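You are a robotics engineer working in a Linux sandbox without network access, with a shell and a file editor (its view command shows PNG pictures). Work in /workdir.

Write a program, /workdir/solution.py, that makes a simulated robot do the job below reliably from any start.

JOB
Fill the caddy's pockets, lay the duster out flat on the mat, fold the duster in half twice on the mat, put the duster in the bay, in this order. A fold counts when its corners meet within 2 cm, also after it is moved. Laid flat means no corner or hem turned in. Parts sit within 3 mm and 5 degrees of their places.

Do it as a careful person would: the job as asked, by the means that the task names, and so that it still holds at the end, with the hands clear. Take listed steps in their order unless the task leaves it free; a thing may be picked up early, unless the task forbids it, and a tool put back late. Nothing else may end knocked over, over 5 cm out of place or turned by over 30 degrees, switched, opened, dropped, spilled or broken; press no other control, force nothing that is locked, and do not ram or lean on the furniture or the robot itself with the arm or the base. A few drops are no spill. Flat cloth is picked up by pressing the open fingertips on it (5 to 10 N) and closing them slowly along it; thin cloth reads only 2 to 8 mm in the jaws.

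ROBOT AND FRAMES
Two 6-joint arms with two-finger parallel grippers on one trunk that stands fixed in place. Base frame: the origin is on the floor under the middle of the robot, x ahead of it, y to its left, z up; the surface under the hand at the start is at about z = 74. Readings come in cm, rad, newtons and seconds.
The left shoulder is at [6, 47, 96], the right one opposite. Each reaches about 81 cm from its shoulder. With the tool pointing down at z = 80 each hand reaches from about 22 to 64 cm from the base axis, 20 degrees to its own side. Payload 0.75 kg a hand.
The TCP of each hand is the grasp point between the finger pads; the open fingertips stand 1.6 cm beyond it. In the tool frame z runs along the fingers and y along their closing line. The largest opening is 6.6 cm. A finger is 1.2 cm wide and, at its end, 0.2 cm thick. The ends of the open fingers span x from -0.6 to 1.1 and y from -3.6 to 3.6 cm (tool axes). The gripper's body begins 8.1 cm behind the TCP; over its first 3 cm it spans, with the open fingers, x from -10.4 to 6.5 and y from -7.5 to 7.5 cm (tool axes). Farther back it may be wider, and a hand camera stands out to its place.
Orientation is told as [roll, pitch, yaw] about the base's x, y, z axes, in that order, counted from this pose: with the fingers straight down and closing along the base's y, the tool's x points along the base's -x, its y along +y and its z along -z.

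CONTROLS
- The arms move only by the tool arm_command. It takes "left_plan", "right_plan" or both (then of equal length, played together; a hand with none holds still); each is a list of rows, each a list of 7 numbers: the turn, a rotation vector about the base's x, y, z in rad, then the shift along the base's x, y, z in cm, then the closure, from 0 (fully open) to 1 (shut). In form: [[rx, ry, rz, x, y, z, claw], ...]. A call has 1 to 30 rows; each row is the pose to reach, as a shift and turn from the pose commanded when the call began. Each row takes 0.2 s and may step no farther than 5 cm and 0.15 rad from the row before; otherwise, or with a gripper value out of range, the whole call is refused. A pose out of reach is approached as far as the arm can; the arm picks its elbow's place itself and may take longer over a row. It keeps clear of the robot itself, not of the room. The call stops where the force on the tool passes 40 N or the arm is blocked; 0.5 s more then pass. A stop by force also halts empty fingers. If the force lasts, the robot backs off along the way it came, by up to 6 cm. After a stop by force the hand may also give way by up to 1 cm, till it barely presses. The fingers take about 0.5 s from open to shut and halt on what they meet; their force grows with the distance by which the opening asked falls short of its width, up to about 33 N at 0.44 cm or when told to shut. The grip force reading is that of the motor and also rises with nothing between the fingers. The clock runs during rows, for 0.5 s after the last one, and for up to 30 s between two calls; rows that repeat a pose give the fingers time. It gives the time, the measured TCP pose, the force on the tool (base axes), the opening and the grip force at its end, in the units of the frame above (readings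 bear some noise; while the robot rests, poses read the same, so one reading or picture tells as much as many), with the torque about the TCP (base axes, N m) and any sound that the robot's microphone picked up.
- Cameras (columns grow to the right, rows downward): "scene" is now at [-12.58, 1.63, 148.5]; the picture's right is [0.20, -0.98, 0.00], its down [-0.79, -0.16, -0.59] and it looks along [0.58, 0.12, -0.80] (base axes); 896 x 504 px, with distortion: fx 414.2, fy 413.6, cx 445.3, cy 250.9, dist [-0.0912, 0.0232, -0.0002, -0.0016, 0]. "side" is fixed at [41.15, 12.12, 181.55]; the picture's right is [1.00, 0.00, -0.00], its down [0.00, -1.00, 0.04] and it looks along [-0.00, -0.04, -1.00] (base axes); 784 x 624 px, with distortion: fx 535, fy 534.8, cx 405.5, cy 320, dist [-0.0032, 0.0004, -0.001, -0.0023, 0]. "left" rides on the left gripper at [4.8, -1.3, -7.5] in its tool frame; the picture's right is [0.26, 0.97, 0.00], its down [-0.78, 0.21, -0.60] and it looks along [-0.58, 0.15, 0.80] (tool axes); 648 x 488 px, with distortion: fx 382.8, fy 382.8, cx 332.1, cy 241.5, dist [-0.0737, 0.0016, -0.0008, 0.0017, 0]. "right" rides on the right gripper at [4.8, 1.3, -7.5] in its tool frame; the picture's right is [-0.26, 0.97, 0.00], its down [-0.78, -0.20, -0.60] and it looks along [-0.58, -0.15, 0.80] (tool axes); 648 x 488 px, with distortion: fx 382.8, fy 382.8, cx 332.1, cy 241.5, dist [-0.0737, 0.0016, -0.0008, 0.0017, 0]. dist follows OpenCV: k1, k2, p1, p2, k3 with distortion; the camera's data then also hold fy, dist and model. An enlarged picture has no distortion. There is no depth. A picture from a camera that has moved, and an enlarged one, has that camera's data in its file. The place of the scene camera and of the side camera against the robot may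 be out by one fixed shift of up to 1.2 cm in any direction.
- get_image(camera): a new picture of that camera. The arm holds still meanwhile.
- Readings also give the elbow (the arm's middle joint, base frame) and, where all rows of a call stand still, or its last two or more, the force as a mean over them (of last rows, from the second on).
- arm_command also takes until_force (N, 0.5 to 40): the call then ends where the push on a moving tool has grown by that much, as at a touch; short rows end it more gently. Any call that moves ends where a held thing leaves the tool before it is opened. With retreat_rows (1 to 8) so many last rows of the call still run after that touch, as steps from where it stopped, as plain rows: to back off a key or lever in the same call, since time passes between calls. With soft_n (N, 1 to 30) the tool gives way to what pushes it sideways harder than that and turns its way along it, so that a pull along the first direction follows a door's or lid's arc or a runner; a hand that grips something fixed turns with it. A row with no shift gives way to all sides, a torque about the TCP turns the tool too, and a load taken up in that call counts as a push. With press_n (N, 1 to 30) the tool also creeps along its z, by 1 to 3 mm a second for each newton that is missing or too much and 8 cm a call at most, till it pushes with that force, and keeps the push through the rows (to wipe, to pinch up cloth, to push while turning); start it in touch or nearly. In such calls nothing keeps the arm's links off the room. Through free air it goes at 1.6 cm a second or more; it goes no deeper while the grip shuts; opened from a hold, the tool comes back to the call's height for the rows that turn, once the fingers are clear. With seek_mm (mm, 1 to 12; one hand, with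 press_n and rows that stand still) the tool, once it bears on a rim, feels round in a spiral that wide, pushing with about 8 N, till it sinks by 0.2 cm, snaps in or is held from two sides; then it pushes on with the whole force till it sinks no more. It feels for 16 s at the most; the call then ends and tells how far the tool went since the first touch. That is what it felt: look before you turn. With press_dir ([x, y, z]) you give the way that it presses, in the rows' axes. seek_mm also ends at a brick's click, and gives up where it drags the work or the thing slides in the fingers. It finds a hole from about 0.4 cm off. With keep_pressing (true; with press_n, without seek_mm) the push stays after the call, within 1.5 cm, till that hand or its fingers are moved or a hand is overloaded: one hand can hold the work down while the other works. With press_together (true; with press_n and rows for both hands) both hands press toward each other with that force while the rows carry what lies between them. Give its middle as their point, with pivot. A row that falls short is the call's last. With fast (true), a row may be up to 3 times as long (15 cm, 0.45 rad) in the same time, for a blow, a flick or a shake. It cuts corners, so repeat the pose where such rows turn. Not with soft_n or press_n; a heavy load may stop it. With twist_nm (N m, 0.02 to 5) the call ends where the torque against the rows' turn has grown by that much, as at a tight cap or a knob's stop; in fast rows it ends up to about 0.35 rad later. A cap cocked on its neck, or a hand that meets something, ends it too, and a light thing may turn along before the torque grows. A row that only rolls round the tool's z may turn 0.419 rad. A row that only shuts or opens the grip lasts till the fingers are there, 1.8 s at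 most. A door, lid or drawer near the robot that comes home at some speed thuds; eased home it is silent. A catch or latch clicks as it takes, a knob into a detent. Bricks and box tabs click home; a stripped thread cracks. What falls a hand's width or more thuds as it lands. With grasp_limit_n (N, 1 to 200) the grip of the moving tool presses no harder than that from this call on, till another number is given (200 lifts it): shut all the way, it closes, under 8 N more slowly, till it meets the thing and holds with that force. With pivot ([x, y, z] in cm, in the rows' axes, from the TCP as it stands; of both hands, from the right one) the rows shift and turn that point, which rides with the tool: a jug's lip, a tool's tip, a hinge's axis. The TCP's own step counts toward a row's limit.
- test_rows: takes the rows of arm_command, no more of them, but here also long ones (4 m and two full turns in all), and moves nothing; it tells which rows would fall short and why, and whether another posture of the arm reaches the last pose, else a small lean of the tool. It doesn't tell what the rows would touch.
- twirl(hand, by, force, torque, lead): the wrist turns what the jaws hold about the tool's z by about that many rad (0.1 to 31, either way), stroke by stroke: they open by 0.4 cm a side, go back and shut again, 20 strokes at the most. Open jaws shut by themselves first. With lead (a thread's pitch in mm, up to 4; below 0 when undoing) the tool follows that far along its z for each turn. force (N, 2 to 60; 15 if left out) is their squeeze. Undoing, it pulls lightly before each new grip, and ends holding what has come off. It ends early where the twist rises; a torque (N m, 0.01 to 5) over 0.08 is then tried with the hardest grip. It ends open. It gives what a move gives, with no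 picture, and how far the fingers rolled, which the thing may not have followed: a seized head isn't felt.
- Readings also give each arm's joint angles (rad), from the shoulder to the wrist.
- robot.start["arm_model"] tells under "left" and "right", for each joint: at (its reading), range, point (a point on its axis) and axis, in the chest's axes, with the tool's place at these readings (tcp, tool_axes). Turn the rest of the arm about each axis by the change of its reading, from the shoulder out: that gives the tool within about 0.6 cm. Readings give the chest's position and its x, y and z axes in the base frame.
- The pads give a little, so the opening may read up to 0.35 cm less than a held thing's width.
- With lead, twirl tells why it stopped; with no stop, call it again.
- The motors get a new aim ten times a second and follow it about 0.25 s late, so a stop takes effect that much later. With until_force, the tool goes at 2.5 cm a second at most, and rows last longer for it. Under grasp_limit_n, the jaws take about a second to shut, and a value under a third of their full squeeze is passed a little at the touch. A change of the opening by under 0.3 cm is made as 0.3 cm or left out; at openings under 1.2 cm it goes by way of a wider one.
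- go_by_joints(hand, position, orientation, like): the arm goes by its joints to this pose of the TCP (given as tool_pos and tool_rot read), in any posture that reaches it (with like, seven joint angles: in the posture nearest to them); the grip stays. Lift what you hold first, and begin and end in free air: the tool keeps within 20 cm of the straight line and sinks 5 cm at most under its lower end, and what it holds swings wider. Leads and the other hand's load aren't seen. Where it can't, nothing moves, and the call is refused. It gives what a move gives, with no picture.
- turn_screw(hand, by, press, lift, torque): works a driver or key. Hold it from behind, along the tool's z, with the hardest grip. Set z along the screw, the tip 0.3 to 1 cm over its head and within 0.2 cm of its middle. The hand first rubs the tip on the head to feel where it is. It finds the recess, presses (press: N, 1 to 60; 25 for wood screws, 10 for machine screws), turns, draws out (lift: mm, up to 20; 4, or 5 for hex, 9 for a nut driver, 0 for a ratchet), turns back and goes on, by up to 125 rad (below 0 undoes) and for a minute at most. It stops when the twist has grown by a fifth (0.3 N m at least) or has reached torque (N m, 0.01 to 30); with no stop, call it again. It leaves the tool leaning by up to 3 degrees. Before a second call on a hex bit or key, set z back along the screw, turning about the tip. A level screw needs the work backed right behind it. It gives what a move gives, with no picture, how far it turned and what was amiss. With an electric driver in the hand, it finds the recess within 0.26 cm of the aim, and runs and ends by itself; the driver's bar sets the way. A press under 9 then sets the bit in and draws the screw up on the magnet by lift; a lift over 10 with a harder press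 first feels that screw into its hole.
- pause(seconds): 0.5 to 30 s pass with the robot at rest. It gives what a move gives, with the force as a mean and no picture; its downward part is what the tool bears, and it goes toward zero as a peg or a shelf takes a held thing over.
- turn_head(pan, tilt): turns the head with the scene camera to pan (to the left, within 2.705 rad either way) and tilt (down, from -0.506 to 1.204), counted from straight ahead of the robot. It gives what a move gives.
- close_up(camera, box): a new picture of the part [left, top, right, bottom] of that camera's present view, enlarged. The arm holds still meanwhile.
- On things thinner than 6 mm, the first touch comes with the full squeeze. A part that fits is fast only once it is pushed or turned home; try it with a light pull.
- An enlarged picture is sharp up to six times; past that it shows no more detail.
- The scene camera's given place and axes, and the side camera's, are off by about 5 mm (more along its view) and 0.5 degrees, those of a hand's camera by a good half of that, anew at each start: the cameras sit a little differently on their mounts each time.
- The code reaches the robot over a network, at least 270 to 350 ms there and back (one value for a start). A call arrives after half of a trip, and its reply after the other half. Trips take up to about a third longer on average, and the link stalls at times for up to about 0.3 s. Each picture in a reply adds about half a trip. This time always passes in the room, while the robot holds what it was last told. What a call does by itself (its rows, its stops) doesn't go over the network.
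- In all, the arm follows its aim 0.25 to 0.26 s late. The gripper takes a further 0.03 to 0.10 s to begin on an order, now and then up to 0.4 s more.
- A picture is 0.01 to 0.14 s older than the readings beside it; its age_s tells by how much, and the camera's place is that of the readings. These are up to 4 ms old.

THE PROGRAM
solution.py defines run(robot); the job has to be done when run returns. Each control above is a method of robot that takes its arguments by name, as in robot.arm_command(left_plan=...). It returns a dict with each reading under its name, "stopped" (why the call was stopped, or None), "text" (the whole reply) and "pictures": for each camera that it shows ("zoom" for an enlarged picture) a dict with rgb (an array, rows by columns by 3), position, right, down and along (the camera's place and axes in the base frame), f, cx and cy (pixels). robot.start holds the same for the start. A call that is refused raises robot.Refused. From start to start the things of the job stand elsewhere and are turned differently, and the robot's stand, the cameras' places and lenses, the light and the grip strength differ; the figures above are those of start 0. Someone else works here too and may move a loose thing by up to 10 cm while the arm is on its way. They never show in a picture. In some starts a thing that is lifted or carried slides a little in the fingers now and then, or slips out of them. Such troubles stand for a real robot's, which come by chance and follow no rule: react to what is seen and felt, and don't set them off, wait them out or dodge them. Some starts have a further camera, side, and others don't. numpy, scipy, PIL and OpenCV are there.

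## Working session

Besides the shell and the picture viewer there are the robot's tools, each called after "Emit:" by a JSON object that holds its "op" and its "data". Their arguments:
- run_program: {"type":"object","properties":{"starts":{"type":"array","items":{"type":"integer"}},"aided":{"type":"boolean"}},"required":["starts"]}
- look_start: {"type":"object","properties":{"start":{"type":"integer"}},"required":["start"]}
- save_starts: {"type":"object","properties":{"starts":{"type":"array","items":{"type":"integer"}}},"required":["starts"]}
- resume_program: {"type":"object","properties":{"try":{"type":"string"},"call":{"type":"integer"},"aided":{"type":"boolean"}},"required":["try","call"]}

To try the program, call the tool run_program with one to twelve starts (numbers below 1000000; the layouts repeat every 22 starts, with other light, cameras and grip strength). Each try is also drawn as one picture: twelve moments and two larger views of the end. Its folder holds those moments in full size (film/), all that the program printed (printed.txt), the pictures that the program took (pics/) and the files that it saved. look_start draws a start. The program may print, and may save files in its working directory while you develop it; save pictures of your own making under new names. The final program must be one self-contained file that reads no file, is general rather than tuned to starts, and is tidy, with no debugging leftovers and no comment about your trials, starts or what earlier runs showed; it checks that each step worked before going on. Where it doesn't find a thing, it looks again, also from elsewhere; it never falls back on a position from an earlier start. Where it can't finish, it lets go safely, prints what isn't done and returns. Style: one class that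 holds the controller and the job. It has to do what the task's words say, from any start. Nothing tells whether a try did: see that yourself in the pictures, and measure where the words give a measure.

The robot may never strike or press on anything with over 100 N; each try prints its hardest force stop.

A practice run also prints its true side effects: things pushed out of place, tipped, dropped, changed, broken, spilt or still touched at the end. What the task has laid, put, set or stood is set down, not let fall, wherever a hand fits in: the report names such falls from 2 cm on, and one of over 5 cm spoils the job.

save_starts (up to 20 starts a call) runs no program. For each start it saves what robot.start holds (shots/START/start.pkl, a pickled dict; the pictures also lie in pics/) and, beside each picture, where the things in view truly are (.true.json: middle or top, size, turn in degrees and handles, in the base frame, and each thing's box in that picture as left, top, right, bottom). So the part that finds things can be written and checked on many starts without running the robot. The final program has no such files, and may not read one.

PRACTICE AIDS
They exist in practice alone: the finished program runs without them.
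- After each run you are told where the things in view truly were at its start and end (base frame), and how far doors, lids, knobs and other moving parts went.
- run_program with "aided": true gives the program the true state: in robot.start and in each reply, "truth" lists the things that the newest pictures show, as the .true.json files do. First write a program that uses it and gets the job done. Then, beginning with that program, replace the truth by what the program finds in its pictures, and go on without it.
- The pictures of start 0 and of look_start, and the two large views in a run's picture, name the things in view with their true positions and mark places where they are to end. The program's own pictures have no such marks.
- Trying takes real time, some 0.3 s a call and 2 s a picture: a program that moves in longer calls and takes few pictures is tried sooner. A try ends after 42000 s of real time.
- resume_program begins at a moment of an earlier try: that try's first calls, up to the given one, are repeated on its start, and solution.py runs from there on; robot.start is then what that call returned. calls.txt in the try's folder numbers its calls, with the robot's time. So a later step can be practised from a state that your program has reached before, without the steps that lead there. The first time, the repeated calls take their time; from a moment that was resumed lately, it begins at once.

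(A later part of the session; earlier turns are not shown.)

```bash
cd /workdir && cat src/f_duster.py
```

```text
    # ------------------------------------------------------------ handling cloth

    def tip(self, hand):
        place, axes = self.pose(hand)
        return place + tip_offset(axes)

    def is_clear(self, place, axes, gap):
        """Whether the gripper keeps off the table, the robot's deck and the back of the bench."""
        points = body(place, axes, gap)
        x, height = points[:, 0], points[:, 2] - TABLE
        base = min(norm(points[:, :2] - arm.shoulder[:2]).min() for arm in self.arms.values())
        return not (np.any(height[16:] < 0.7) or np.any((x < 18.3) & (height < 9.5)) or base < 11.8
                    or np.any((x > self.mat.centre[0] + 22 + 0.3 * height) & (height < 28)))

    def stance(self, hand, spot, yaw, lean=0.0, gap=4.5):
        """A pose with level fingertips at the spot, leaning as near to the given angle as can be."""
        for tried in sorted(np.arange(-0.5, 0.78, 0.06), key=lambda angle: abs(angle - lean)):
            pose = tip_pose(spot, tool_axes(yaw, tried))
            if reaches(self.arms[hand], *pose) and self.is_clear(*pose, gap):
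                return pose
        return None

    def reaching(self, hand, spot, height, yaw, lean=0.0):
        """A pose with the fingertips at the spot, tilted away from the shoulder as far as needed."""
        spot = at_height(spot, height)
        hinge = np.r_[-across(unit((spot - self.arms[hand].shoulder)[:2])), 0]
        for tilt in np.arange(0, 1.3, 0.03):
            pose = tip_pose(spot, turn(tilt * hinge) @ tool_axes(yaw, lean))
            if reaches(self.arms[hand], *pose):
                break
        return pose

    def carry(self, paths, speed=14.0, **options):
        """Lead the fingertips through waypoints (spot, height, yaw, lean)."""
        return self.travel({hand: [self.reaching(hand, *point) for point in path] for hand, path in paths.items()},
                           speed=speed, **options)

    def correct(self, poses, deeper=0.0):
        """Add what the tools lack of these poses to their command."""
        paths = {}
        for hand, (place, axes) in poses.items():
            now, goal = self.pose(hand), self.goal(hand)
            paths[hand] = [(goal[0] + place - now[0] - deeper * UP, axes @ now[1].T @ goal[1])]
        self.travel(paths, speed=6, rest=1)

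    def come_down(self, poses, gap, clear=8.0):
        """Bring open fingers over these poses, and gently down into them."""
        paths = {}
        for hand, (place, axes) in poses.items():
            start = self.goal(hand)[0]
            paths[hand] = [(np.r_[start[:2], max(start[2], place[2] + clear)],), (place + clear * UP, axes, gap),
                           (place + 1.5 * UP,)]
        self.travel(paths, rest=1)
        self.correct(poses, -0.6)
        self.correct(poses)

    def gather(self, hands, slide=np.zeros(3), **options):
        """Shut the fingers slowly along the cloth."""
        paths = {}
        for hand in hands:
            place, gap = self.goal(hand)[0], self.gap[hand]
            steps = [gap] * (4 if options else 1) + list(np.arange(gap - 0.65, 1.6, -0.65)) + [1.3, 0.55, 0.0]
            paths[hand] = [(place + slide * (1 - step / gap), None, step) for step in steps]
        self.travel(paths, **options)

    def holds_cloth(self, hand):
        return self.opening(hand) > 0.08

    def take_up(self, hands):
        """Raise a pinch a little, and grip anew where the fingers have jammed short of full force."""
        low = {hand: self.pose(hand)[0] for hand in hands}
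        self.travel({hand: [(self.goal(hand)[0] + 2.8 * UP,)] for hand in hands}, speed=8, rest=1)
        for hand in hands:
            self.aim[hand][0][2] = self.reading(hand)[0][2] + 0.7
        for _ in range(3):
            weak = [hand for hand in hands if self.holds_cloth(hand) and self.state[hand + "_grasp_force"] < 12]
            if not weak:
                break
            self.travel({hand: [(low[hand] + 0.3 * UP,), (), (None, None, 1.3), (None, None, 0.0), self.goal(hand)]
                         for hand in weak}, rest=1)

    def pinch(self, poses, gap=4.5, inward=None):
        """Press the open fingertips on the cloth and pinch it up. True if every hand has it.

        A hand that comes up empty tries again, a little nearer to the inward point if one is given.
        """
        empty = dict(poses)
        for _ in range(3):
            self.come_down(empty, gap)
            self.gather(empty, press_n=4, press_dir=[0, 0, -1])
            self.take_up(empty)
            empty = {hand: (place if inward is None else place + np.r_[1.2 * unit(inward - place[:2]), 0], axes)
                     for hand, (place, axes) in empty.items() if not self.holds_cloth(hand)}
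            if not empty:
                break
        return all(map(self.holds_cloth, poses))

    def smooth_out(self, hands, sweep):
        """Set a pinch down and open the fingers along the cloth, so that it lies flat again."""
        self.correct({hand: (self.pose(hand)[0] + (TABLE + 0.15 - self.tip(hand)[2]) * UP, self.pose(hand)[1])
                      for hand in hands}, 0.3)
        self.travel({hand: [(self.goal(hand)[0] + np.r_[sweep, 0], None, 4.5)] for hand in hands}, rows=4, rest=1)
        self.park(*hands)

    def let_go(self, hands, sweep=np.zeros(2)):
        """Open the fingers and draw them out of the cloth."""
        paths = {}
        for hand in hands:
            place = self.goal(hand)[0]
            paths[hand] = [(None, None, 2.2), (place + np.r_[sweep, 0.5], None, 3.2), (place + np.r_[1.3 * sweep, 7],)]
        self.travel(paths, speed=8)
        self.park(*hands)

    # ------------------------------------------------------------ opening the duster

    def see_duster(self):
        """The duster's outline from an enlarged picture, looking round for it if need be."""
        region = square(self.mat.centre + [0, 4], [23, 29])
        for _ in range(3):
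            duster = find_duster(self.scene(at_height(region, 0.0)), self.mat)
            if duster and duster.whole:
                return duster
            duster = find_duster(self.scene(), self.mat)
            if duster:
                region = square(duster.centre, 27)
        return duster

    def work_centre(self):
        """The place on the mat for the open duster that both arms reach best."""
        room = MAT_HALF - CLOTH / 2 - 1.5
        return np.clip([44.0, 0.0], self.mat.centre - room, self.mat.centre + room)

    def pinch_near(self, hand, duster, tip, yaw, lean, within):
        """The best pinch at an outline's tip with both fingertips well on the cloth, and its cost."""
        offsets = np.mgrid[-7:7.1:0.35, -7:7.1:0.35].reshape(2, -1).T
        middles = tip.spot + offsets[depth_in(duster.outline, tip.spot + offsets) > 1.2]
        parallax = np.clip(4 * tip.rough - 0.6, 0, 1.5) * unit(tip.spot - duster.view.place[:2])
        options = []
        for change in np.linspace(-within, within, 13):
            ends = square([0, 0], [1.05, 2.25], yaw + change)
            depth = depth_in(duster.outline, middles + np.vstack([ends, ends + parallax])[:, None]).min(0)
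            costs = norm(middles - tip.spot) + 6 * np.maximum(0.7 - depth, 0)
            if len(costs):
                options.append((costs.min() + 1.2 * abs(change), middles[costs.argmin()], yaw + change))
        for cost, middle, facing in sorted(options, key=lambda option: option[0]):
            pose = self.stance(hand, at_height(middle, 0.3), facing, lean)
            if pose:
                return Bag(pose=pose, cost=cost, yaw=facing)
        return None

    def pinch_pair(self, duster, tips):
        """Pinches for both hands at two tips of the outline, facing one another, or None."""
        line = np.pi / 2 + wrap(heading(tips[LEFT].spot - tips[RIGHT].spot) - np.pi / 2)
        if abs(line - np.pi / 2) > 1.9:
            return None
        for lean in (0.3, 0.7):
            grips = {hand: self.pinch_near(hand, duster, tips[hand], line - np.pi * (hand == LEFT), lean, 1.5)
                     for hand in SIDE}
            if not all(grips.values()):
                return None
            if cdist(*(body(*grip.pose, 4.5) for grip in grips.values())).min() > 3:
                return grips
        return None

    def best_pair(self, duster, tips):
        """The best two-handed pass that the arms can make, or None."""
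        pairs = [(pair_merit(duster, a, b), a, b) for a, b in permutations(tips, 2) if norm(a.spot - b.spot) > 14]
        best = None
        for merit, a, b in sorted(pairs, key=lambda pair: -pair[0])[:24]:
            grips = self.pinch_pair(duster, {LEFT: a, RIGHT: b}) if best is None or merit > best.merit else None
            if grips:
                merit -= 0.02 * sum(max(grip.cost - 3.5, 0) for grip in grips.values())
                if best is None or merit > best.merit:
                    best = Bag(merit=merit, grips=grips, way=np.sign((duster.centre - a.spot) @ across(a.spot - b.spot)))
        return best

    def best_single(self, duster, tips):
        """The tip that is most likely a corner, as a hand and its pinch."""
        for tip in sorted(tips, key=lambda tip: -tip.odds - 0.02 * norm(tip.spot - duster.centre)):
            for hand in SIDE:
                grip = self.pinch_near(hand, duster, tip, heading(tip.spot - self.arms[hand].shoulder[:2]), 0.0, 1.5)
                if grip:
                    return hand, grip
        return None

    def hold_apart(self, centre, width, height, line=np.pi / 2):
        """Waypoints for both hands at the ends of a level line."""
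        lean = float(np.interp(width, [12, 22], [0.75, 0.3]))
        return {hand: (np.asarray(centre) + SIDE[hand] * width / 2 * toward(line), height,
                       line - np.pi * (hand == LEFT), lean) for hand in SIDE}

    def carry_apart(self, lines, **options):
        lines = [self.hold_apart(*line) for line in lines]
        return self.carry({hand: [line[hand] for line in lines] for hand in SIDE}, **options)

    def hand_span(self):
        return float(norm(self.tip(LEFT) - self.tip(RIGHT)))

    def hang_between(self, centre, width, height, **options):
        """Lift what both hands hold, and swing it square to the robot."""
        left, right = self.tip(LEFT)[:2], self.tip(RIGHT)[:2]
        start, twist = (left + right) / 2, wrap(heading(left - right) - np.pi / 2)
        self.carry_apart([(start + part ** 2 * (centre - start), width, part * height,
                           np.pi / 2 + twist * (1 - part ** 2)) for part in np.linspace(0.25, 1, 4)], **options)

    def pull_taut(self, centre, width, height):
        """Draw the hands apart till the cloth holds them back."""
        while width < 42 and width - self.hand_span() < 1.7 and all(map(self.holds_cloth, SIDE)):
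            width += 2.0
            self.carry_apart([(centre, width, height)], rest=1)
        return self.hand_span() + 0.8

    def spread(self, duster, plan):
        """Hang the duster between two pinches and lay it down on the mat, moving along x."""
        if not self.pinch({hand: grip.pose for hand, grip in plan.grips.items()}, inward=duster.centre):
            self.smooth_out(SIDE, [0, 0])
            return
        centre, width, way = self.work_centre(), self.hand_span() + 0.8, np.array([plan.way, 0])
        self.hang_between(centre - 8 * way, width, 30.0)
        width = self.pull_taut(centre - 8 * way, width, 30.0)
        end = centre + (CLOTH / 2 - 4.8) * way
        self.carry_apart([(end - 29 * way, width, 30.0)], rest=3)
        self.carry_apart([(end - back * way, width, height) for back, height in ((26.5, 24.5), (2, 3.0), (0, 1.0))])
        self.smooth_out(SIDE, 2.6 * way)
        self.laid = [end + [0, side * width / 2] for side in (1, -1)]

    def trail(self, duster, hand, grip):
        """Hang the duster from one pinch, so that it untwists, and trail it across the mat."""
        if not self.pinch({hand: grip.pose}, inward=duster.centre):
            self.park(hand)
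            return
        start, end = self.work_centre() + {LEFT: [[-1, -14], [-6, 22]], RIGHT: [[13, 6], [-12, -12]]}[hand]
        yaw = heading(start - self.arms[hand].shoulder[:2])
        self.carry({hand: [(self.tip(hand), 15.0, grip.yaw), ((self.tip(hand)[:2] + start) / 2, 38.0, yaw),
                           (start, 40.0, yaw)]}, speed=16)
        self.carry({hand: [(start + part * (end - start), height, yaw)
                           for part, height in ((0.1, 32.0), (0.9, 4.5), (1.0, 1.5))]})
        self.smooth_out([hand], 1.5 * unit(end - start))
        self.laid = [end, end]

    def open_further(self, duster, afresh):
        """One pass toward a flat duster: between both hands, or, afresh, from one."""
        tips = outline_tips(duster, self.laid)
        plan = None if afresh else self.best_pair(duster, tips)
        single = None if plan else self.best_single(duster, tips)
        if plan:
            self.spread(duster, plan)
        elif single:
            self.trail(duster, *single)

    # ------------------------------------------------------------ folding

    def is_on_mat(self, shape):
        return bool(np.abs((shape.corners - self.mat.centre) @ about_z(self.mat.yaw)[:2, :2]).max() < MAT_HALF)

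    def first_fold_pinches(self, shape):
        """Pinches at both ends of the flat duster's middle line, or None if it doesn't lie right."""
        if not (has_shape(shape, CLOTH, CLOTH, 1.0) and self.is_on_mat(shape) and abs(shape.yaw) < 0.35):
            return None
        far_left, near_left, near_right, far_right = shape.corners
        ends = {}
        for hand, far, near in ((LEFT, far_left, near_left), (RIGHT, far_right, near_right)):
            slack = np.clip(CLOTH - 0.2 - norm(far - near), 0, 1) * np.sign(self.laid[0][0] - shape.centre[0])
            ends[hand] = (far + near) / 2 + (0.2 + slack / 2) * unit(far - near)
        line = heading(ends[LEFT] - ends[RIGHT])
        poses = {hand: self.stance(hand, at_height(ends[hand] - 2.2 * SIDE[hand] * toward(line), 0.3),
                                   line - np.pi * (hand == LEFT), 0.3) for hand in SIDE}
        return poses if all(poses.values()) else None

    def fold_lengthwise(self, poses):
        """Hang the duster from its middle line and lay it down with the crease toward the robot."""
        if not self.pinch(poses):
            self.smooth_out(SIDE, [0, 0])
            return
        width = self.hand_span() + 0.8
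        end = np.array([np.clip(42, *(self.mat.centre[0] + np.array([-8, 8]))) - 6.0, self.work_centre()[1]])
        self.hang_between(end + [16, 0], width, 16.0, speed=10, rest=3)
        self.carry_apart([(end + [back, 0], width, height) for back, height in ((12, 12.5), (2, 3.3), (0, 1.2))], speed=10)
        self.let_go(SIDE, np.array([-3.0, 0]))
        self.laid = [end + [0, side * width / 2] for side in (1, -1)]

    def fold_across(self, shape):
        """Fold the strip in half toward the caddy.

        A pinch takes only the upper layer, except at the crease. So a ridge is raised there first;
        it runs across both layers, and the fingers then close on it at the strip's middle.
        """
        hand = LEFT if shape.centre[1] > 3 else RIGHT
        out = toward(shape.yaw)
        middle = shape.centre + 0.4 * across(out)
        crease = self.stance(hand, at_height(middle - (shape.size[0] / 2 - 1.7) * out, 0.3), shape.yaw, gap=6.5)
        ridge = self.stance(hand, at_height(middle, 0.45), shape.yaw)
        if not (crease and ridge and self.pinch({hand: crease}, 6.5)):
            self.park(hand)
            return
        self.travel({hand: [(crease[0] + 4 * UP,), (crease[0] + 0.3 * UP,), (None, None, 2.0), (crease[0] + 6 * UP,)]}, speed=7)
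        self.come_down({hand: ridge}, 4.5, 5.0)
        self.gather([hand])
        self.take_up([hand])
        if self.opening(hand) < 0.34:
            self.smooth_out([hand], [0, 0])
            return
        end = np.array([middle[0], self.work_centre()[1] - 12])
        self.carry({hand: [(middle, 11.0, shape.yaw), (end + [0, 15], 16.0, 0.0)]}, speed=10, rest=3)
        self.carry({hand: [(end + [0, back], height, 0.0) for back, height in ((11, 12.5), (2, 3.8), (0, 1.5))]}, speed=10)
        self.let_go([hand], np.array([0, -3.0]))
        self.laid = [end + [side * CLOTH / 4, 0] for side in (1, -1)]
```

```bash
cd /workdir && cat src/b_cloth.py && sed -n 1,140p src/c_parts.py
```

```text
# ---------------------------------------------------------------- the duster

CLOTH = 29.3
OUTLINE_STEP = 0.25
CORNER_WEIGHTS = [4.0, 0.8, -0.9, -3.0, -2.0, 1.9, -3.2]


def yellowness(view):
    red, green, blue = np.moveaxis(colours(view).smooth, -1, 0)
    return (np.minimum(red, green) - blue - 1.5 * np.maximum(0.68 * red - green, 0)) / (red + green + blue + 25)


def find_duster(view, mat):
    """The largest yellow patch on the bench, as an even, counter-clockwise outline on the table."""
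    score = yellowness(view)
    bench = np.zeros(score.shape, np.uint8)
    rim = np.linspace(square(mat.centre, [25, 62]), np.roll(square(mat.centre, [25, 62]), -1, 0), 12, axis=1)
    cv2.fillPoly(bench, [project(view, at_height(rim.reshape(-1, 2), 1.0)).astype(np.int32)], 1)
    labels, count = ndimage.label((score > 0.16) & (bench > 0))
    if not count:
        return None
    patch = labels == np.bincount(labels[labels > 0]).argmax()
    mask = ndimage.binary_dilation(patch, iterations=4) & (score > 0.45 * np.median(score[patch]))
    pixels = max(cv2.findContours(mask.astype(np.uint8), cv2.RETR_EXTERNAL, cv2.CHAIN_APPROX_NONE)[0], key=len)[:, 0]
    spots = ndimage.gaussian_filter1d(on_level(view, pixels, 0.2)[:, :2], 1.5, axis=0, mode="wrap")
    area = cv2.contourArea(spots.astype(np.float32), True)
    if abs(area) < 60:
        return None
    spots = np.vstack([spots, spots[:1]])[::int(np.sign(area))]
    run = np.r_[0, np.cumsum(norm(np.diff(spots, axis=0)))]
    outline = np.stack([np.interp(np.arange(0, run[-1], OUTLINE_STEP), run, row) for row in spots.T], -1)
    moments = cv2.moments(outline.astype(np.float32))
    return Bag(outline=outline, area=abs(area), view=view, whole=bool(in_picture(view, pixels).all()),
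               centre=np.array([moments["m10"], moments["m01"]]) / moments["m00"])


def depth_in(outline, points):
    """How far plane points lie inside an outline; below zero outside."""
    flat = np.reshape(points, (-1, 2))
    distances = cdist(flat, outline)
    nearest = distances.argmin(1)
    inward = across(np.roll(outline, -2, 0) - np.roll(outline, 2, 0))[nearest]
    return (distances.min(1) * np.sign(np.sum((flat - outline[nearest]) * inward, -1))).reshape(np.shape(points)[:-1])


def bends(outline, reach):
    """How far the outline turns left at each point, between chords of this length."""
    steps = int(round(reach / OUTLINE_STEP))
    before, after = outline - np.roll(outline, steps, 0), np.roll(outline, -steps, 0) - outline
    return np.arctan2(np.sum(across(before) * after, -1), np.sum(before * after, -1))


def bulge(outline, first, last):
    """How far the outline strays from its chord between two of its points."""
    run = np.roll(outline, -first, 0)[:(last - first) % len(outline) + 1]
    return float(np.abs((run - run[0]) @ across(unit(run[-1] - run[0]))).max())


def cloth_near(duster, spot, radius, step):
    """Pixels of the cloth round a spot, clear of its outline."""
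    offsets = np.mgrid[-radius:radius:step, -radius:radius:step].reshape(2, -1).T
    points = spot + offsets[norm(offsets) < radius]
    depth = depth_in(duster.outline, points)
    return project(duster.view, at_height(points[depth >= min(0.35, depth.max())], 0.2))


def outline_tips(duster, laid):
    """The points of the outline, each with the odds that it is one of the duster's own corners.

    A corner is crisp and evenly lit, and lies far from where the duster was last held. The end of
    a fold is blunt, has a grey sheen, or has an inner edge running into it.
    """
    outline, smooth = duster.outline, colours(duster.view).smooth
    light = cv2.GaussianBlur(np.log(smooth[..., 0] + smooth[..., 1] + 10), (0, 0), 0.6)
    slope, yellow = np.hypot(*np.gradient(light)), yellowness(duster.view)
    whole = cloth_near(duster, duster.centre, 20, 0.7)
    plain_slope, plain_yellow = (np.median(sample(image, whole, 0)) for image in (slope, yellow))
    trailing = np.zeros(len(outline)) if laid is None else cdist(outline, np.linspace(*laid, 30)).min(1)
    fine, middle = bends(outline, 0.5), bends(outline, 2.0)
    sharp = bends(outline, 0.75) + middle
    tips = []
    for index in np.nonzero((sharp == ndimage.maximum_filter1d(sharp, 19, mode="wrap")) & (middle > 0.5))[0]:
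        close, wide = (cloth_near(duster, outline[index], radius, 0.2) for radius in (2.0, 4.0))
        rough = np.ptp(np.percentile(sample(light, wide, 0), [3, 97]))
        signs = [min(fine[index], 1.3), min(middle[index], 1.6),
                 np.log(np.percentile(sample(slope, close, 0), 97) / plain_slope + 0.01),
                 1 - np.percentile(sample(yellow, close, 0), 5) / plain_yellow, rough,
                 trailing[index] / max(trailing.max(), 1), 1]
        tips.append(Bag(index=int(index), spot=outline[index], rough=rough, signs=signs,
                        odds=float(1 / (1 + np.exp(-np.dot(CORNER_WEIGHTS, signs))))))
    return tips


def pair_merit(duster, a, b):
    """What a pass from two tips is worth: most when they are the ends of one hem."""
    length = norm(a.spot - b.spot)
    strays = min(bulge(duster.outline, a.index, b.index), bulge(duster.outline, b.index, a.index))
    hem = np.exp(-(strays / 2.0) ** 2) * min(length / 27, 1) ** 2 * (length < CLOTH + 2)
    both, neither = a.odds * b.odds, (1 - a.odds) * (1 - b.odds)
    return (both * (0.85 + 0.15 * hem if length < CLOTH + 2 else 0.55)
            + (1 - both - neither) * (0.3 + 0.4 * hem) + neither * 0.15)


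def fit_rectangle(outline):
    """The rectangle that follows most of an outline, and how far the outline strays from it."""
    centre, size, angle = cv2.minAreaRect(outline.astype(np.float32))
    yaw = wrap(np.radians(angle), np.pi / 2)
    size = size if abs(wrap(np.radians(angle), np.pi)) <= np.pi / 4 else size[::-1]

    def outside(a):
        return (np.abs((outline - a[:2]) @ about_z(a[4])[:2, :2]) - a[2:4]).max(1)

    a = least_squares(outside, np.r_[centre, np.array(size) / 2, yaw], loss="soft_l1", f_scale=0.15).x
    ideal = square(a[:2], a[2:4], a[4])
    corners = np.array([outline[(outline @ toward(a[4] + (k + 0.5) * np.pi / 2)).argmax()] for k in range(4)])
    return Bag(centre=a[:2], size=2 * a[2:4], yaw=a[4], corners=corners, blunt=norm(corners - ideal),
               stray=float(np.abs(outside(a)).max()))


def has_shape(shape, depth, width, within):
    """Whether a fitted rectangle is a whole one of about this size along x and along y."""
    return bool(np.abs(shape.size - [depth, width]).max() < within and shape.stray < within
                and shape.blunt.max() < 1.3 * within)


# ---------------------------------------------------------------- the caddy and its parts

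# Hue and its tolerance, then the ranges of saturation and of value.
PAINTS = {"red": (0, 10, 0.45, 1, 40, 255), "orange": (21, 10, 0.5, 1, 50, 255), "yellow": (46, 10, 0.5, 1, 50, 255),
          "green": (128, 13, 0.3, 1, 25, 255), "blue": (215, 16, 0.3, 1, 40, 255), "purple": (270, 22, 0.25, 1, 15, 255),
          "ring": (220, 20, 0.14, 1, 40, 255), "white": (0, 180, 0, 0.22, 85, 255), "steel": (0, 180, 0, 0.35, 8, 255), "black": (0, 180, 0, 1, 0, 70)}
CADDY_HALF, CADDY_WALL, CADDY_HEIGHT = np.array([16.77, 10.63]), 0.3, 2.4
DIVIDER, FLOOR, RIM, RIM_WIDTH = -2.9, 0.4, 2.0, 0.38
# The turns and shifts that a fit may make.
RESTING, LEVEL, GRIPPED, SLID, LOOSE = np.array([[0, 0, 1, 1, 1, 0], [0, 0, 1, 1, 1, 1], [0, 0, 0, 1, 1, 1],
                                                 [0, 1, 0, 1, 1, 1], [1, 1, 1, 1, 1, 1]])
QUALITY = attrgetter("quality")


def perimeter(half, step):
    """Points round a circle of one half width or a rectangle of two, counter-clockwise."""
    if len(half) == 1:
        return half[0] * toward(np.linspace(0, 2 * np.pi, 40, endpoint=False)).T
    corners = square([0, 0], half)
    return np.vstack([np.linspace(a, b, int(norm(b - a) / step), endpoint=False)
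                      for a, b in zip(corners, np.roll(corners, -1, 0))])


def make_part(name, half, pocket, grip, key, *levels):
    """An upright body as a mesh. Levels are (height, half width, paint from there on), from the foot up."""
    levels = [(0, 0, levels[0][2]), *levels, (levels[-1][0], 0, None)]
    rings, paints = [], []
    for low, high in zip(levels, levels[1:]):
        count = int(np.ceil(norm(np.subtract(high[:2], low[:2])) / 0.3))
        rings += list(np.linspace(low[:2], high[:2], count, endpoint=False))
        paints += [PAINTS[low[2]]] * count
    rings, section = np.array(rings + [levels[-1][:2]]), perimeter(half, 0.3) / half[0]
    grid = np.dstack([rings[:, 1, None, None] * section, np.tile(rings[:, :1], len(section))])
    ahead = np.roll(grid, -1, 1)
    normals = unit(np.cross(ahead[1:] - grid[:-1], grid[1:] - ahead[:-1]))
    faces = np.arange(normals.size // 3).reshape(normals.shape[:2])
    half = np.array(half)
    part = Bag(name=name, half=half, foot=half * levels[1][1] / half[0], height=rings[-1, 0], pocket=np.array(pocket),
               grip=grip, widths=2 * half * rings[rings[:, 0] > grip, 1].max() / half[0], key=PAINTS[key],
               rings=rings, normals=normals.reshape(-1, 3), paints=np.repeat(paints, len(section), 0) * 1.0,
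               middles=(grid[1:] + grid[:-1] + ahead[1:] + ahead[:-1]).reshape(-1, 3) / 4)
    starts, ends = (np.vstack([a.reshape(-1, 3), b.reshape(-1, 3)]) for a, b in ((grid[1:-1], grid[:-1]), (ahead[1:-1], grid[1:])))
    part.sides = np.stack([np.r_[faces[1:].ravel(), np.roll(faces, 1, 1).ravel()], np.r_[faces[:-1].ravel(), faces.ravel()]], 1)
    part.points, part.tangents = (starts + ends) / 2, unit(ends - starts)
    left, right = part.sides.T
    part.convex = np.sum(np.cross(part.normals[left], part.normals[right]) * part.tangents, 1) > 1e-3
    part.painted = np.any(part.paints[left] != part.paints[right], 1)
    part.creased = np.sum(part.normals[left] * part.normals[right], 1) < 0.5
    return part


def make_box(name, half, height, pocket, grip, paint):
    return make_part(name, half, pocket, grip, paint, (0, half[0], paint), (height, half[0], paint))


# In the leaflet's order, each with its pocket in the caddy's frame and the height of the fingertips on it.
PARTS = [
    make_part("screw pot", [2.15], [-12.85, -7.4], 2.1, "red",
              (0, 2.05, "white"), (2.9, 2.05, "red"), (2.9, 2.15, "red"), (4.08, 2.15, "red")),
    make_part("push switch", [1.25], [-12.85, -2.4], 2.0, "ring",
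              (0, 1.04, "steel"), (3.0, 1.04, "steel"), (3.0, 1.25, "steel"), (3.36, 1.25, "steel"),
              (3.36, 0.85, "ring"), (3.5, 0.85, "ring"), (3.5, 0.64, "steel"), (3.6, 0.64, "steel")),
    make_box("lock relay", [1.15, 1.45], 3.8, [-12.85, 2.1], 2.0, "orange"),
    make_box("fuse case", [1.6, 2.3], 3.6, [-12.85, 7.4], 2.0, "green"),
    make_part("torch", [1.35], [-6.3, -6.8], 4.6, "purple", (0, 1.35, "purple"), (2.1, 1.35, "purple"),
              (2.7, 1.1, "purple"), (7.3, 1.1, "purple"), (7.45, 0.6, "black"), (7.6, 0.58, "black")),
    make_box("line tester", [1.3, 2.1], 6.8, [-6.3, 0.0], 4.2, "yellow"),
    make_part("lens cleaner", [1.6], [-6.3, 6.8], 4.4, "blue", (0, 1.6, "blue"), (2.3, 1.6, "white"), (5.2, 1.6, "blue"),
              (6.55, 1.6, "blue"), (7.4, 0.9, "white"), (9.6, 0.9, "white"))]


def has_paint(rgb, paint):
    flat = np.nan_to_num(rgb, nan=-1).astype(np.float32).reshape(-1, 1, 3)
    hue, sat, val = np.moveaxis(cv2.cvtColor(flat, cv2.COLOR_RGB2HSV).reshape(rgb.shape), -1, 0)
    middle, spread, least_sat, most_sat, least_val, most_val = np.moveaxis(paint, -1, 0)
    return ((np.abs(wrap(hue - middle, 360)) <= spread) & (sat >= least_sat) & (sat <= most_sat)
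            & (val >= least_val) & (val <= most_val))


def placed(pose, points):
    return pose[0] + np.asarray(points) @ pose[1].T


def within(pose, points):
    return (np.asarray(points) - pose[0]) @ pose[1]


def joined(first, second):
    return placed(first, second[0]), first[1] @ second[1]


def undone(pose):
    return -pose[0] @ pose[1], pose[1].T


def block_distance(points, half, height):
    """How far points lie outside an upright cylinder or box that stands on the origin."""
    flat = norm(points[..., :2])[..., None] if len(half) == 1 else np.abs(points[..., :2])
    out = np.concatenate([flat - half, np.abs(points[..., 2:] - height / 2) - height / 2], -1)
    return norm(np.maximum(out, 0)) + np.minimum(out.max(-1), 0)


def is_hidden(part, points, eye):
    """Which points, in the part's frame, the part itself hides from the eye."""
    steps = points + np.arange(0.4, 6, 0.4)[:, None, None] * unit(eye - points)
    scale = np.interp(steps[..., 2], *part.rings[part.rings[:, 0] > 0].T) / part.half[0]
    flat = norm(steps[..., :2])[..., None] if len(part.half) == 1 else np.abs(steps[..., :2])
    return np.any(np.all(flat < scale[..., None] * part.half - 0.1, -1) & (np.abs(steps[..., 2] / part.height - 0.5) < 0.48), 0)


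def match_part(view, part, sunk, pose, reach):
    """Edges in the picture, with the right paint beside them, near those that the part would show."""
    eye = within(pose, view.place)
    facing = np.sum(part.normals * unit(eye - part.middles), 1)[part.sides]
    front = facing > 0
    shown = np.where(front.all(1), part.painted | part.creased, front.any(1) & part.convex) & (part.points[:, 2] >= sunk)
    shown[shown] = ~is_hidden(part, part.points[shown], eye)
    count = int(shown.sum())
    shown[shown] = in_picture(view, project(view, placed(pose, part.points[shown])))
    if shown.sum() < 10:
        return None
    steps = np.arange(-int(reach) - 2.0, int(reach) + 2.1)
    pixels, normals, cut = profiles(view, colours(view).smooth, placed(pose, part.points[shown]),
                                    part.tangents[shown] @ pose[1].T, steps)
    contrast = norm(cut[:, 3:-1] - cut[:, 1:-3]) / (norm(cut[:, 2:-2]) + 60)
    paints, facing = part.paints[part.sides[shown]], facing[shown]
    paints[..., 2] *= np.clip(2 * facing, 0.35, 1)
    telling = (facing > 0.25) | (facing == facing.max(1, keepdims=True))
    weight = np.exp(-(steps[2:-2] / reach) ** 2)
    for side, beside in enumerate((cut[:, 4:], cut[:, :-4])):
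        own, other = (has_paint(beside, paints[:, k, None]) for k in (side, 1 - side))
        weight = weight * np.where(telling[:, side, None], own, 1 - 0.7 * other * (facing[:, side, None] < 0))
    offsets, good = peak_offsets(contrast, steps[2:-2], 0.04, weight)
    return Bag(points=part.points[shown][good], normals=normals[good], pixels=(pixels + offsets[:, None] * normals)[good],
               count=count)


def match_caddy(view, pose, reach):
```

```bash
cd /workdir && cat dev/dbg.py dev/cl3.py dev/pa.py dev/rep.py dev/pick.py dev/states.py dev/last.py; cat solution.py
```

```text
import sys,time,pickle,os
from job import *
np.set_printoptions(precision=2, suppress=True, linewidth=200)
cv2.setNumThreads(1)
class Dbg(CaddyJob):
    def __init__(s,robot):
        s.out=open('log.txt','w'); s.n=0; s.t0=time.time(); s.truth={}; s.log=[]; s.tag=None
        st=robot.start
        if 'arm_model' not in st:
            s.robot=robot; return
        s.keep(st); super().__init__(robot)
    def keep(s,r):
        for t in r.get('truth') or []: s.truth[t['name']]=t
    def call(s,c,**k):
        r=super().call(c,**k); s.n+=1; s.keep(r)
        if r.get('stopped') and 'until_force' not in k: s.note('   STOPPED '+str(r['stopped']))
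        if c in('get_image','close_up'):
            P=next(iter(r['pictures'].values()))
            s.log.append(dict(n=s.n,cam=k['camera'],tag=s.tag,pic={a:b for a,b in P.items() if a!='rgb'},read={a:b for a,b in s.state.items() if a not in('pictures','text','truth')},truth=dict(s.truth),fix=s.scene_fix,arms={h:Bag(**vars(a)) for h,a in s.arms.items()},mat=s.mat,gap=dict(s.gap)))
            pickle.dump(s.log,open('log.pkl','wb'))
        return r
    def note(s,*a): print(f"[{s.n}|p{len(s.log)}|t{s.state['t']:.0f}|r{time.time()-s.t0:.0f}]",*a,file=s.out,flush=True)
    def show(s,tag,*hs):
        s.note(tag,*(f"{h[0]}: p={s.pose(h)[0]} e={s.pose(h)[0]-s.goal(h)[0]} F={s.state[h+'_wrist_force']} o={s.opening(h)} g={s.state[h+'_grasp_force']}" for h in hs))
    def side(s,pts):
        w=s.frame['side']; px=project(w,pts).reshape(-1,2); size=np.array(w.rgb.shape[1::-1])
        lo=np.clip(px.min(0),0,size-40); hi=np.clip(px.max(0),lo+39,size)
        return s.grab('side',[int(v) for v in np.r_[lo,hi]])
    def save(s,name=None):
        d={k:v for k,v in vars(s).items() if k not in('robot','out','log','shots')}
        pickle.dump(d,open(name or f'state{s.n}.pkl','wb')); s.note('saved state')
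    def restore(s,name):
        st=s.robot.start; vars(s).update(pickle.load(open(name,'rb'))); s.t0=time.time(); s.shots={h:[] for h in SIDE}
    def off(s):
        "table frame minus true frame, at the mat"
        return np.r_[s.mat.centre-np.array(s.truth['mat']['top'][:2]),0]
    def to_table(s,P):
        P=np.array(P,float); m=np.array(s.truth['mat']['top']); return (P-m)@about_z(s.mat.yaw).T+at_height(s.mat.centre,0.)
    def dus(s,tag=''):
        d=s.truth['duster']; s.note('duster',tag,d['own_corners'],'open',d['lies_open'],'top',d['top_z']); return s.to_table(d['own_corners'])
def box(c,r,h=0.):
    return at_height(np.array(c)[:2]+r*np.array([[1,1],[1,-1],[-1,1],[-1,-1.]]),h)
def loadlog(run):
    import glob
    run=sorted(glob.glob(f'/workdir/runs/{run}' if 'start' in run else f'/workdir/runs/{run}*'))[0]
    log=pickle.load(open(run+'/log.pkl','rb')); fs=[f for f in sorted(glob.glob(run+'/pics/*.png'),key=lambda f:int(os.path.basename(f).split('_')[0])) if not os.path.basename(f).startswith('000')]
    for e,f in zip(log,fs): e['file']=f
    return log
def getview(e):
    v=view_of({**e['pic'],'rgb':cv2.imread(e['file'])[:,:,::-1].copy()}); h=e['cam']
    if h=='scene': return posed(v,v.place+e['fix'][1],e['fix'][0]@v.axes)
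    if h=='side': return v
    return hand_view(e['arms'][h],Bag(view=v,reading=getread(e,h)))
def getread(e,h): return np.array(e['read'][h+'_tool_pos']),Rotation.from_euler('xyz',e['read'][h+'_tool_rot']).as_matrix()@DOWNWARD
def getpose(e,h): return true_pose(e['arms'][h],*getread(e,h))
def totable(e,P):
    m=np.array(e['truth']['mat']['top']); return (np.array(P,float)-m)@about_z(e['mat'].yaw).T+at_height(e['mat'].centre,0.)
L,R_=LEFT,RIGHT
def start_no(): 
    import re
    return int(re.search(r'start(\d+)',os.getcwd()).group(1))
def setup(j):
    f=f'/workdir/cache/{start_no()}.pkl'; os.makedirs('/workdir/cache',exist_ok=True)
    j.park(L,R_)
    if os.path.exists(f):
        j.mat,j.scene_fix,errs,j.frame['scene']=pickle.load(open(f,'rb')); j.call('turn_head',pan=-0.1,tilt=0.9)
        for h in SIDE: j.arms[h].errors=errs[h]
    else:
        assert j.find_table()
        for h in (R_,L):
            j.tag='cal'; ok=j.calibrate(h); a=j.arms[h].errors
            j.note(h,ok,len(j.shots[h]),'%.2f'%j.refit_arm(h),np.degrees(a[:6]),a[6:12],np.degrees(a[12:])); j.park(h)
        j.frame['scene'].maps.clear()
        pickle.dump((j.mat,j.scene_fix,{h:j.arms[h].errors for h in SIDE},j.frame['scene']),open(f,'wb'))
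    j.tag=None
def guarded(cls,body):
    def run(robot):
        import traceback
        j=cls(robot)
        try: body(j)
        except Exception: traceback.print_exc(file=j.out); j.out.flush(); print('EXC')
    return run
from dbg import *
import job
class D3(Dbg):
    def play(s,rows,o):
        ok=super().play(rows,o)
        if 'short' in s.state['text']: s.note('   SHORT',' | '.join(l for l in s.state['text'].split('\n') if 'short' in l)[:300])
        return ok
    def take_up(s,hs):
        super().take_up(hs); s.note('  up',*[f"{h[0]} {s.tip(h)} o={s.opening(h)} g={s.state[h+'_grasp_force']}" for h in hs])
    def come_down(s,poses,*a):
        super().come_down(poses,*a)
        for h,(p,R) in poses.items(): s.plan.setdefault(h,p+tip_offset(R)); s.plan.setdefault(h+'y',R[:,1])
        s.dump()
        s.note('  at',*[f"{h[0]} e={s.pose(h)[0]-p} lean={np.degrees(np.arcsin(-R[2,0])):.0f} F={s.state[h+'_wrist_force'][2]}" for h,(p,R) in poses.items()])
    def smooth_out(s,hs,*a):
        s.note('  down',*[f"{h[0]} {s.tip(h)} o={s.opening(h)}" for h in hs]); super().smooth_out(hs,*a)
    def pull_taut(s,*a):
        w=super().pull_taut(*a); s.note('  width %.1f'%w); return w
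    def best_pair(s,*a):
        b=super().best_pair(*a); s.note('pair',b and (round(b.merit,2),b.way)); return b
    def see_duster(s):
        d=super().see_duster(); s.plan={}; s.log[-1]['plan']=s.plan; s.log[-1]['laid']=s.laid; s.log[-1]['tag']='duster'; s.dump()
        r=fit_rectangle(d.outline); t=s.truth.get('duster'); x=''
        if t:
            C=np.array(t['own_corners']); D=norm(C[:,None]-C[None]); x=f'true {t["lies_open"]} top {t["top_z"]-74:.1f} {[round(float(D[i,k]),1) for i,k in((0,1),(1,2),(2,3),(3,0),(0,2),(1,3))]}'
        s.note(f'LOOK {d.area/CLOTH**2:.2f} at',r.centre-s.mat.centre,r.size,'%.0f'%np.degrees(r.yaw),r.blunt,'%.2f'%r.stray,x); s.save(f's{s.n}.pkl'); return d
    def dump(s): pickle.dump(s.log,open('log.pkl','wb'))
    def save(s,name):
        for v in s.frame.values(): v.maps.clear()
        pickle.dump({k:v for k,v in vars(s).items() if k not in('robot','out','log','shots')},open(name,'wb'))
    def cloth_loop(s,n,folds=0):
        for k in range(n):
            d=s.see_duster(); r=fit_rectangle(d.outline)
            if folds==2 and r.size.max()<19: break
            if folds>=1 and has_shape(r,CLOTH/2,CLOTH,1.5): s.note('FOLD2'); s.fold_across(r); folds=2; continue
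            p=s.first_fold_pinches(r)
            if p: s.note('FOLD1'); s.fold_lengthwise(p); folds=1; continue
            folds=0; s.open_further(d,s.laid is None)
        else: s.see_duster()
from cl3 import *
TN=dict(zip([p.name for p in PARTS],['small screw pot','spare push switch','spare lock relay','fuse case','pocket torch','pocket line tester','lens cleaner bottle']))
class P3(D3):
    def tr(s,p):
        t=s.truth.get(TN[p.name]); return t and f"true {s.to_table(t['centre'])[:2]} foot {t['foot_top_z'][0]-74:.1f} yaw {t['yaw']} tilt {t['tilt']}"
    def survey(s):
        s.tag='survey'; ok=super().survey(); s.log[-1]['found']=dict(s.found); s.log[-1]['caddy']=s.caddy; s.dump(); s.save(f's{s.n}.pkl')
        s.note('SURVEY',''.join('S' if s.is_seated(p) else '-' if p.name not in s.found else 'u' if s.found[p.name][1][2,2]>.9 else 'F' for p in PARTS),s.caddy and s.caddy[0][:2])
        for p in PARTS:
            t=s.truth.get(TN[p.name])
            if t and (p.name not in s.found or t['tilt']>3 or norm(placed(s.found[p.name],p.height/2*UP)-s.to_table(t['centre']))>.3): s.note('   !!',p.name,s.found.get(p.name,[0])[0],s.tr(p))
        return ok
    def move_part(s,pl):
        s.note('MOVE',pl.part.name,pl.hand,'seat' if pl.rim else 'aside',f'cost {pl.cost:.1f} lean {np.degrees(np.arcsin(-pl.grip[1][2,0])):.0f} w {pl.width}',s.found[pl.part.name][0][:2],pl.target[0][:2]); s.tag='pick '+pl.part.name; super().move_part(pl)
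    def pick(s,pl):
        h=super().pick(pl); s.note('  picked',h,pl.held and pl.held[0]-undone(pl.grip)[0],s.opening(pl.hand),s.tr(pl.part)); s.tag='put '+pl.part.name; return h
    def check_hold(s,pl,v):
        held=pl.held; h=super().check_hold(pl,v); s.log[-1].update(held=held,held2=pl.held,caddy=s.caddy,hand=pl.hand); s.dump(); return h
    def put(s,pl,*a):
        ok=super().put(pl,*a); s.note('  put',ok,s.opening(pl.hand)); return ok
    def recognise(s,v,h):
        old=set(s.found); super().recognise(v,h)
        if s.log[-1]['cam']!='scene': s.note('  handlook',set(s.found)-old)
import sys,glob,re
for r in sorted(glob.glob(f'/workdir/runs/{sys.argv[1]}*')):
    print('==',r.split('/')[-1]); L=open(r+'/log.txt').read().split('\n'); out=[]
    for l in L:
        h,_,t=l.partition('] '); t=t.strip(); n=h[1:].split('|')[0]
        if t.startswith('MOVE'): w=t.split(); k=w.index('cost'); out.append(f"\n {n} {w[k-3]} {w[k-2][0]} {w[k-1]} L{w[k+3]}:"); 
        elif t.startswith('miss'): out.append('m')
        elif t.startswith('held'): out.append('h'+t.split()[1][1:])
        elif t.startswith('caddy'): out.append('c'+t.split()[1][1:])
        elif t.startswith('see'): out.append('s'+t.split()[1][1:])
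        elif t.startswith('lower'): out.append('v'+t.split()[1])
        elif t.startswith('picked'): out.append('P'+t.split()[1][0])
        elif t.startswith('put'): out.append('='+t.split()[1][0])
        elif t.startswith('SURVEY'): out.append('['+t.split()[1]+']')
        elif t.startswith(('!!','STOPPED','SHORT','DONE','handlook','right','left')): out.append('{'+t[:110]+'}'+(h.split('|')[2] if t.startswith('DONE') else ''))
        elif not l.startswith('[') and l: out.append('\n'+l[:160])
    print(' '.join(out).replace('m m','mm').replace('m m','mm'))
import sys,glob; sys.path.insert(0,'/workdir/dev')
from dbg import *
from sheet import sheet
import re
run,pat,cols=sys.argv[1],sys.argv[2],int(sys.argv[3])
fs=[e['file'] for r in sorted(glob.glob(f'/workdir/runs/{run}*')) for e in loadlog(os.path.basename(r)) if re.search(pat,e['tag'] or '')]
if len(sys.argv)>4: fs=fs[int(sys.argv[4]):int(sys.argv[5])]
sheet(fs,'/workdir/v/s.png',cols,1680//cols); print(len(fs))
import sys,glob; sys.path.insert(0,'/workdir/dev')
from dbg import *
def tile(e,n=250,s=4.6,label=''):
    v=getview(e); d=find_duster(v,e['mat']); c=d.centre if d else e['mat'].centre; g=(np.arange(n)-n/2)/s
    P=np.stack(np.broadcast_arrays(c[0]-g[:,None],c[1]-g[None,:],74.2),-1)
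    im=np.nan_to_num(sample(cv2.GaussianBlur(v.rgb,(0,0),1.),project(v,P))).astype(np.uint8)[:,:,::-1].copy()
    px=lambda q:(int(n/2-(q[1]-c[1])*s),int(n/2-(q[0]-c[0])*s))
    if 'duster' in e['truth']:
        for k,q in enumerate(totable(e,e['truth']['duster']['own_corners'])):
            p=px(on_level(v,project(v,np.array(q)),.2)); cv2.circle(im,p,2,(0,0,255),-1); cv2.putText(im,str(k),p,0,.4,(0,0,255),1)
    if d:
        for t in outline_tips(d,e.get('laid')): cv2.circle(im,px(t.spot),int(1+8*t.odds),(255,255,255),1)
    pl=e.get('plan',{})
    for h,col in((L,(255,0,0)),(R_,(255,0,255))):
        if h in pl: cv2.line(im,px(pl[h]+2.25*pl[h+'y']),px(pl[h]-2.25*pl[h+'y']),col,2)
    cv2.putText(im,f"{label} n{e['n']} {d.area/858 if d else 0:.2f}",(3,14),0,.45,(0,0,0),3); cv2.putText(im,f"{label} n{e['n']} {d.area/858 if d else 0:.2f}",(3,14),0,.45,(255,255,255),1)
    return im
if __name__=='__main__':
    num=sys.argv[1] if sys.argv[1]!='last' else os.path.basename(sorted(glob.glob('/workdir/runs/*'))[-1])[:3]
    cols=int(sys.argv[2]); n=1680//cols; rows=[]; a=int(sys.argv[3]) if len(sys.argv)>3 else 0
    for run in sorted(glob.glob(f'/workdir/runs/{num}*')):
        run=os.path.basename(run); ims=[tile(e,n,n/50,run[9:]) for e in [e for e in loadlog(run) if e['tag']=='duster'][a:a+cols]]
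        rows.append(np.hstack(ims+[np.zeros((n,n,3),np.uint8)]*(cols-len(ims))))
    cv2.imwrite('/workdir/v/s.png',np.vstack(rows))
import sys,glob,os; sys.path.insert(0,'/workdir/dev')
from sheet import sheet
import subprocess
run=sorted(glob.glob('/workdir/runs/*'))[-1]; n=int(sys.argv[1]); cols=int(sys.argv[2]) if len(sys.argv)>2 else 4
print(subprocess.getoutput(f'date; cut -c1-330 {run}/log.txt'))
fs=sorted(glob.glob(run+'/pics/*.png'),key=lambda f:int(os.path.basename(f).split('_')[0]))[-n:]
sheet(fs,'/workdir/v/s.png',cols,1560//cols)
import sys; sys.path.insert(0,'/workdir/dev')
from pa import *
def body(j):
    setup(j); j.note('DONE',j.fill_caddy())
run=guarded(P3,body)
```

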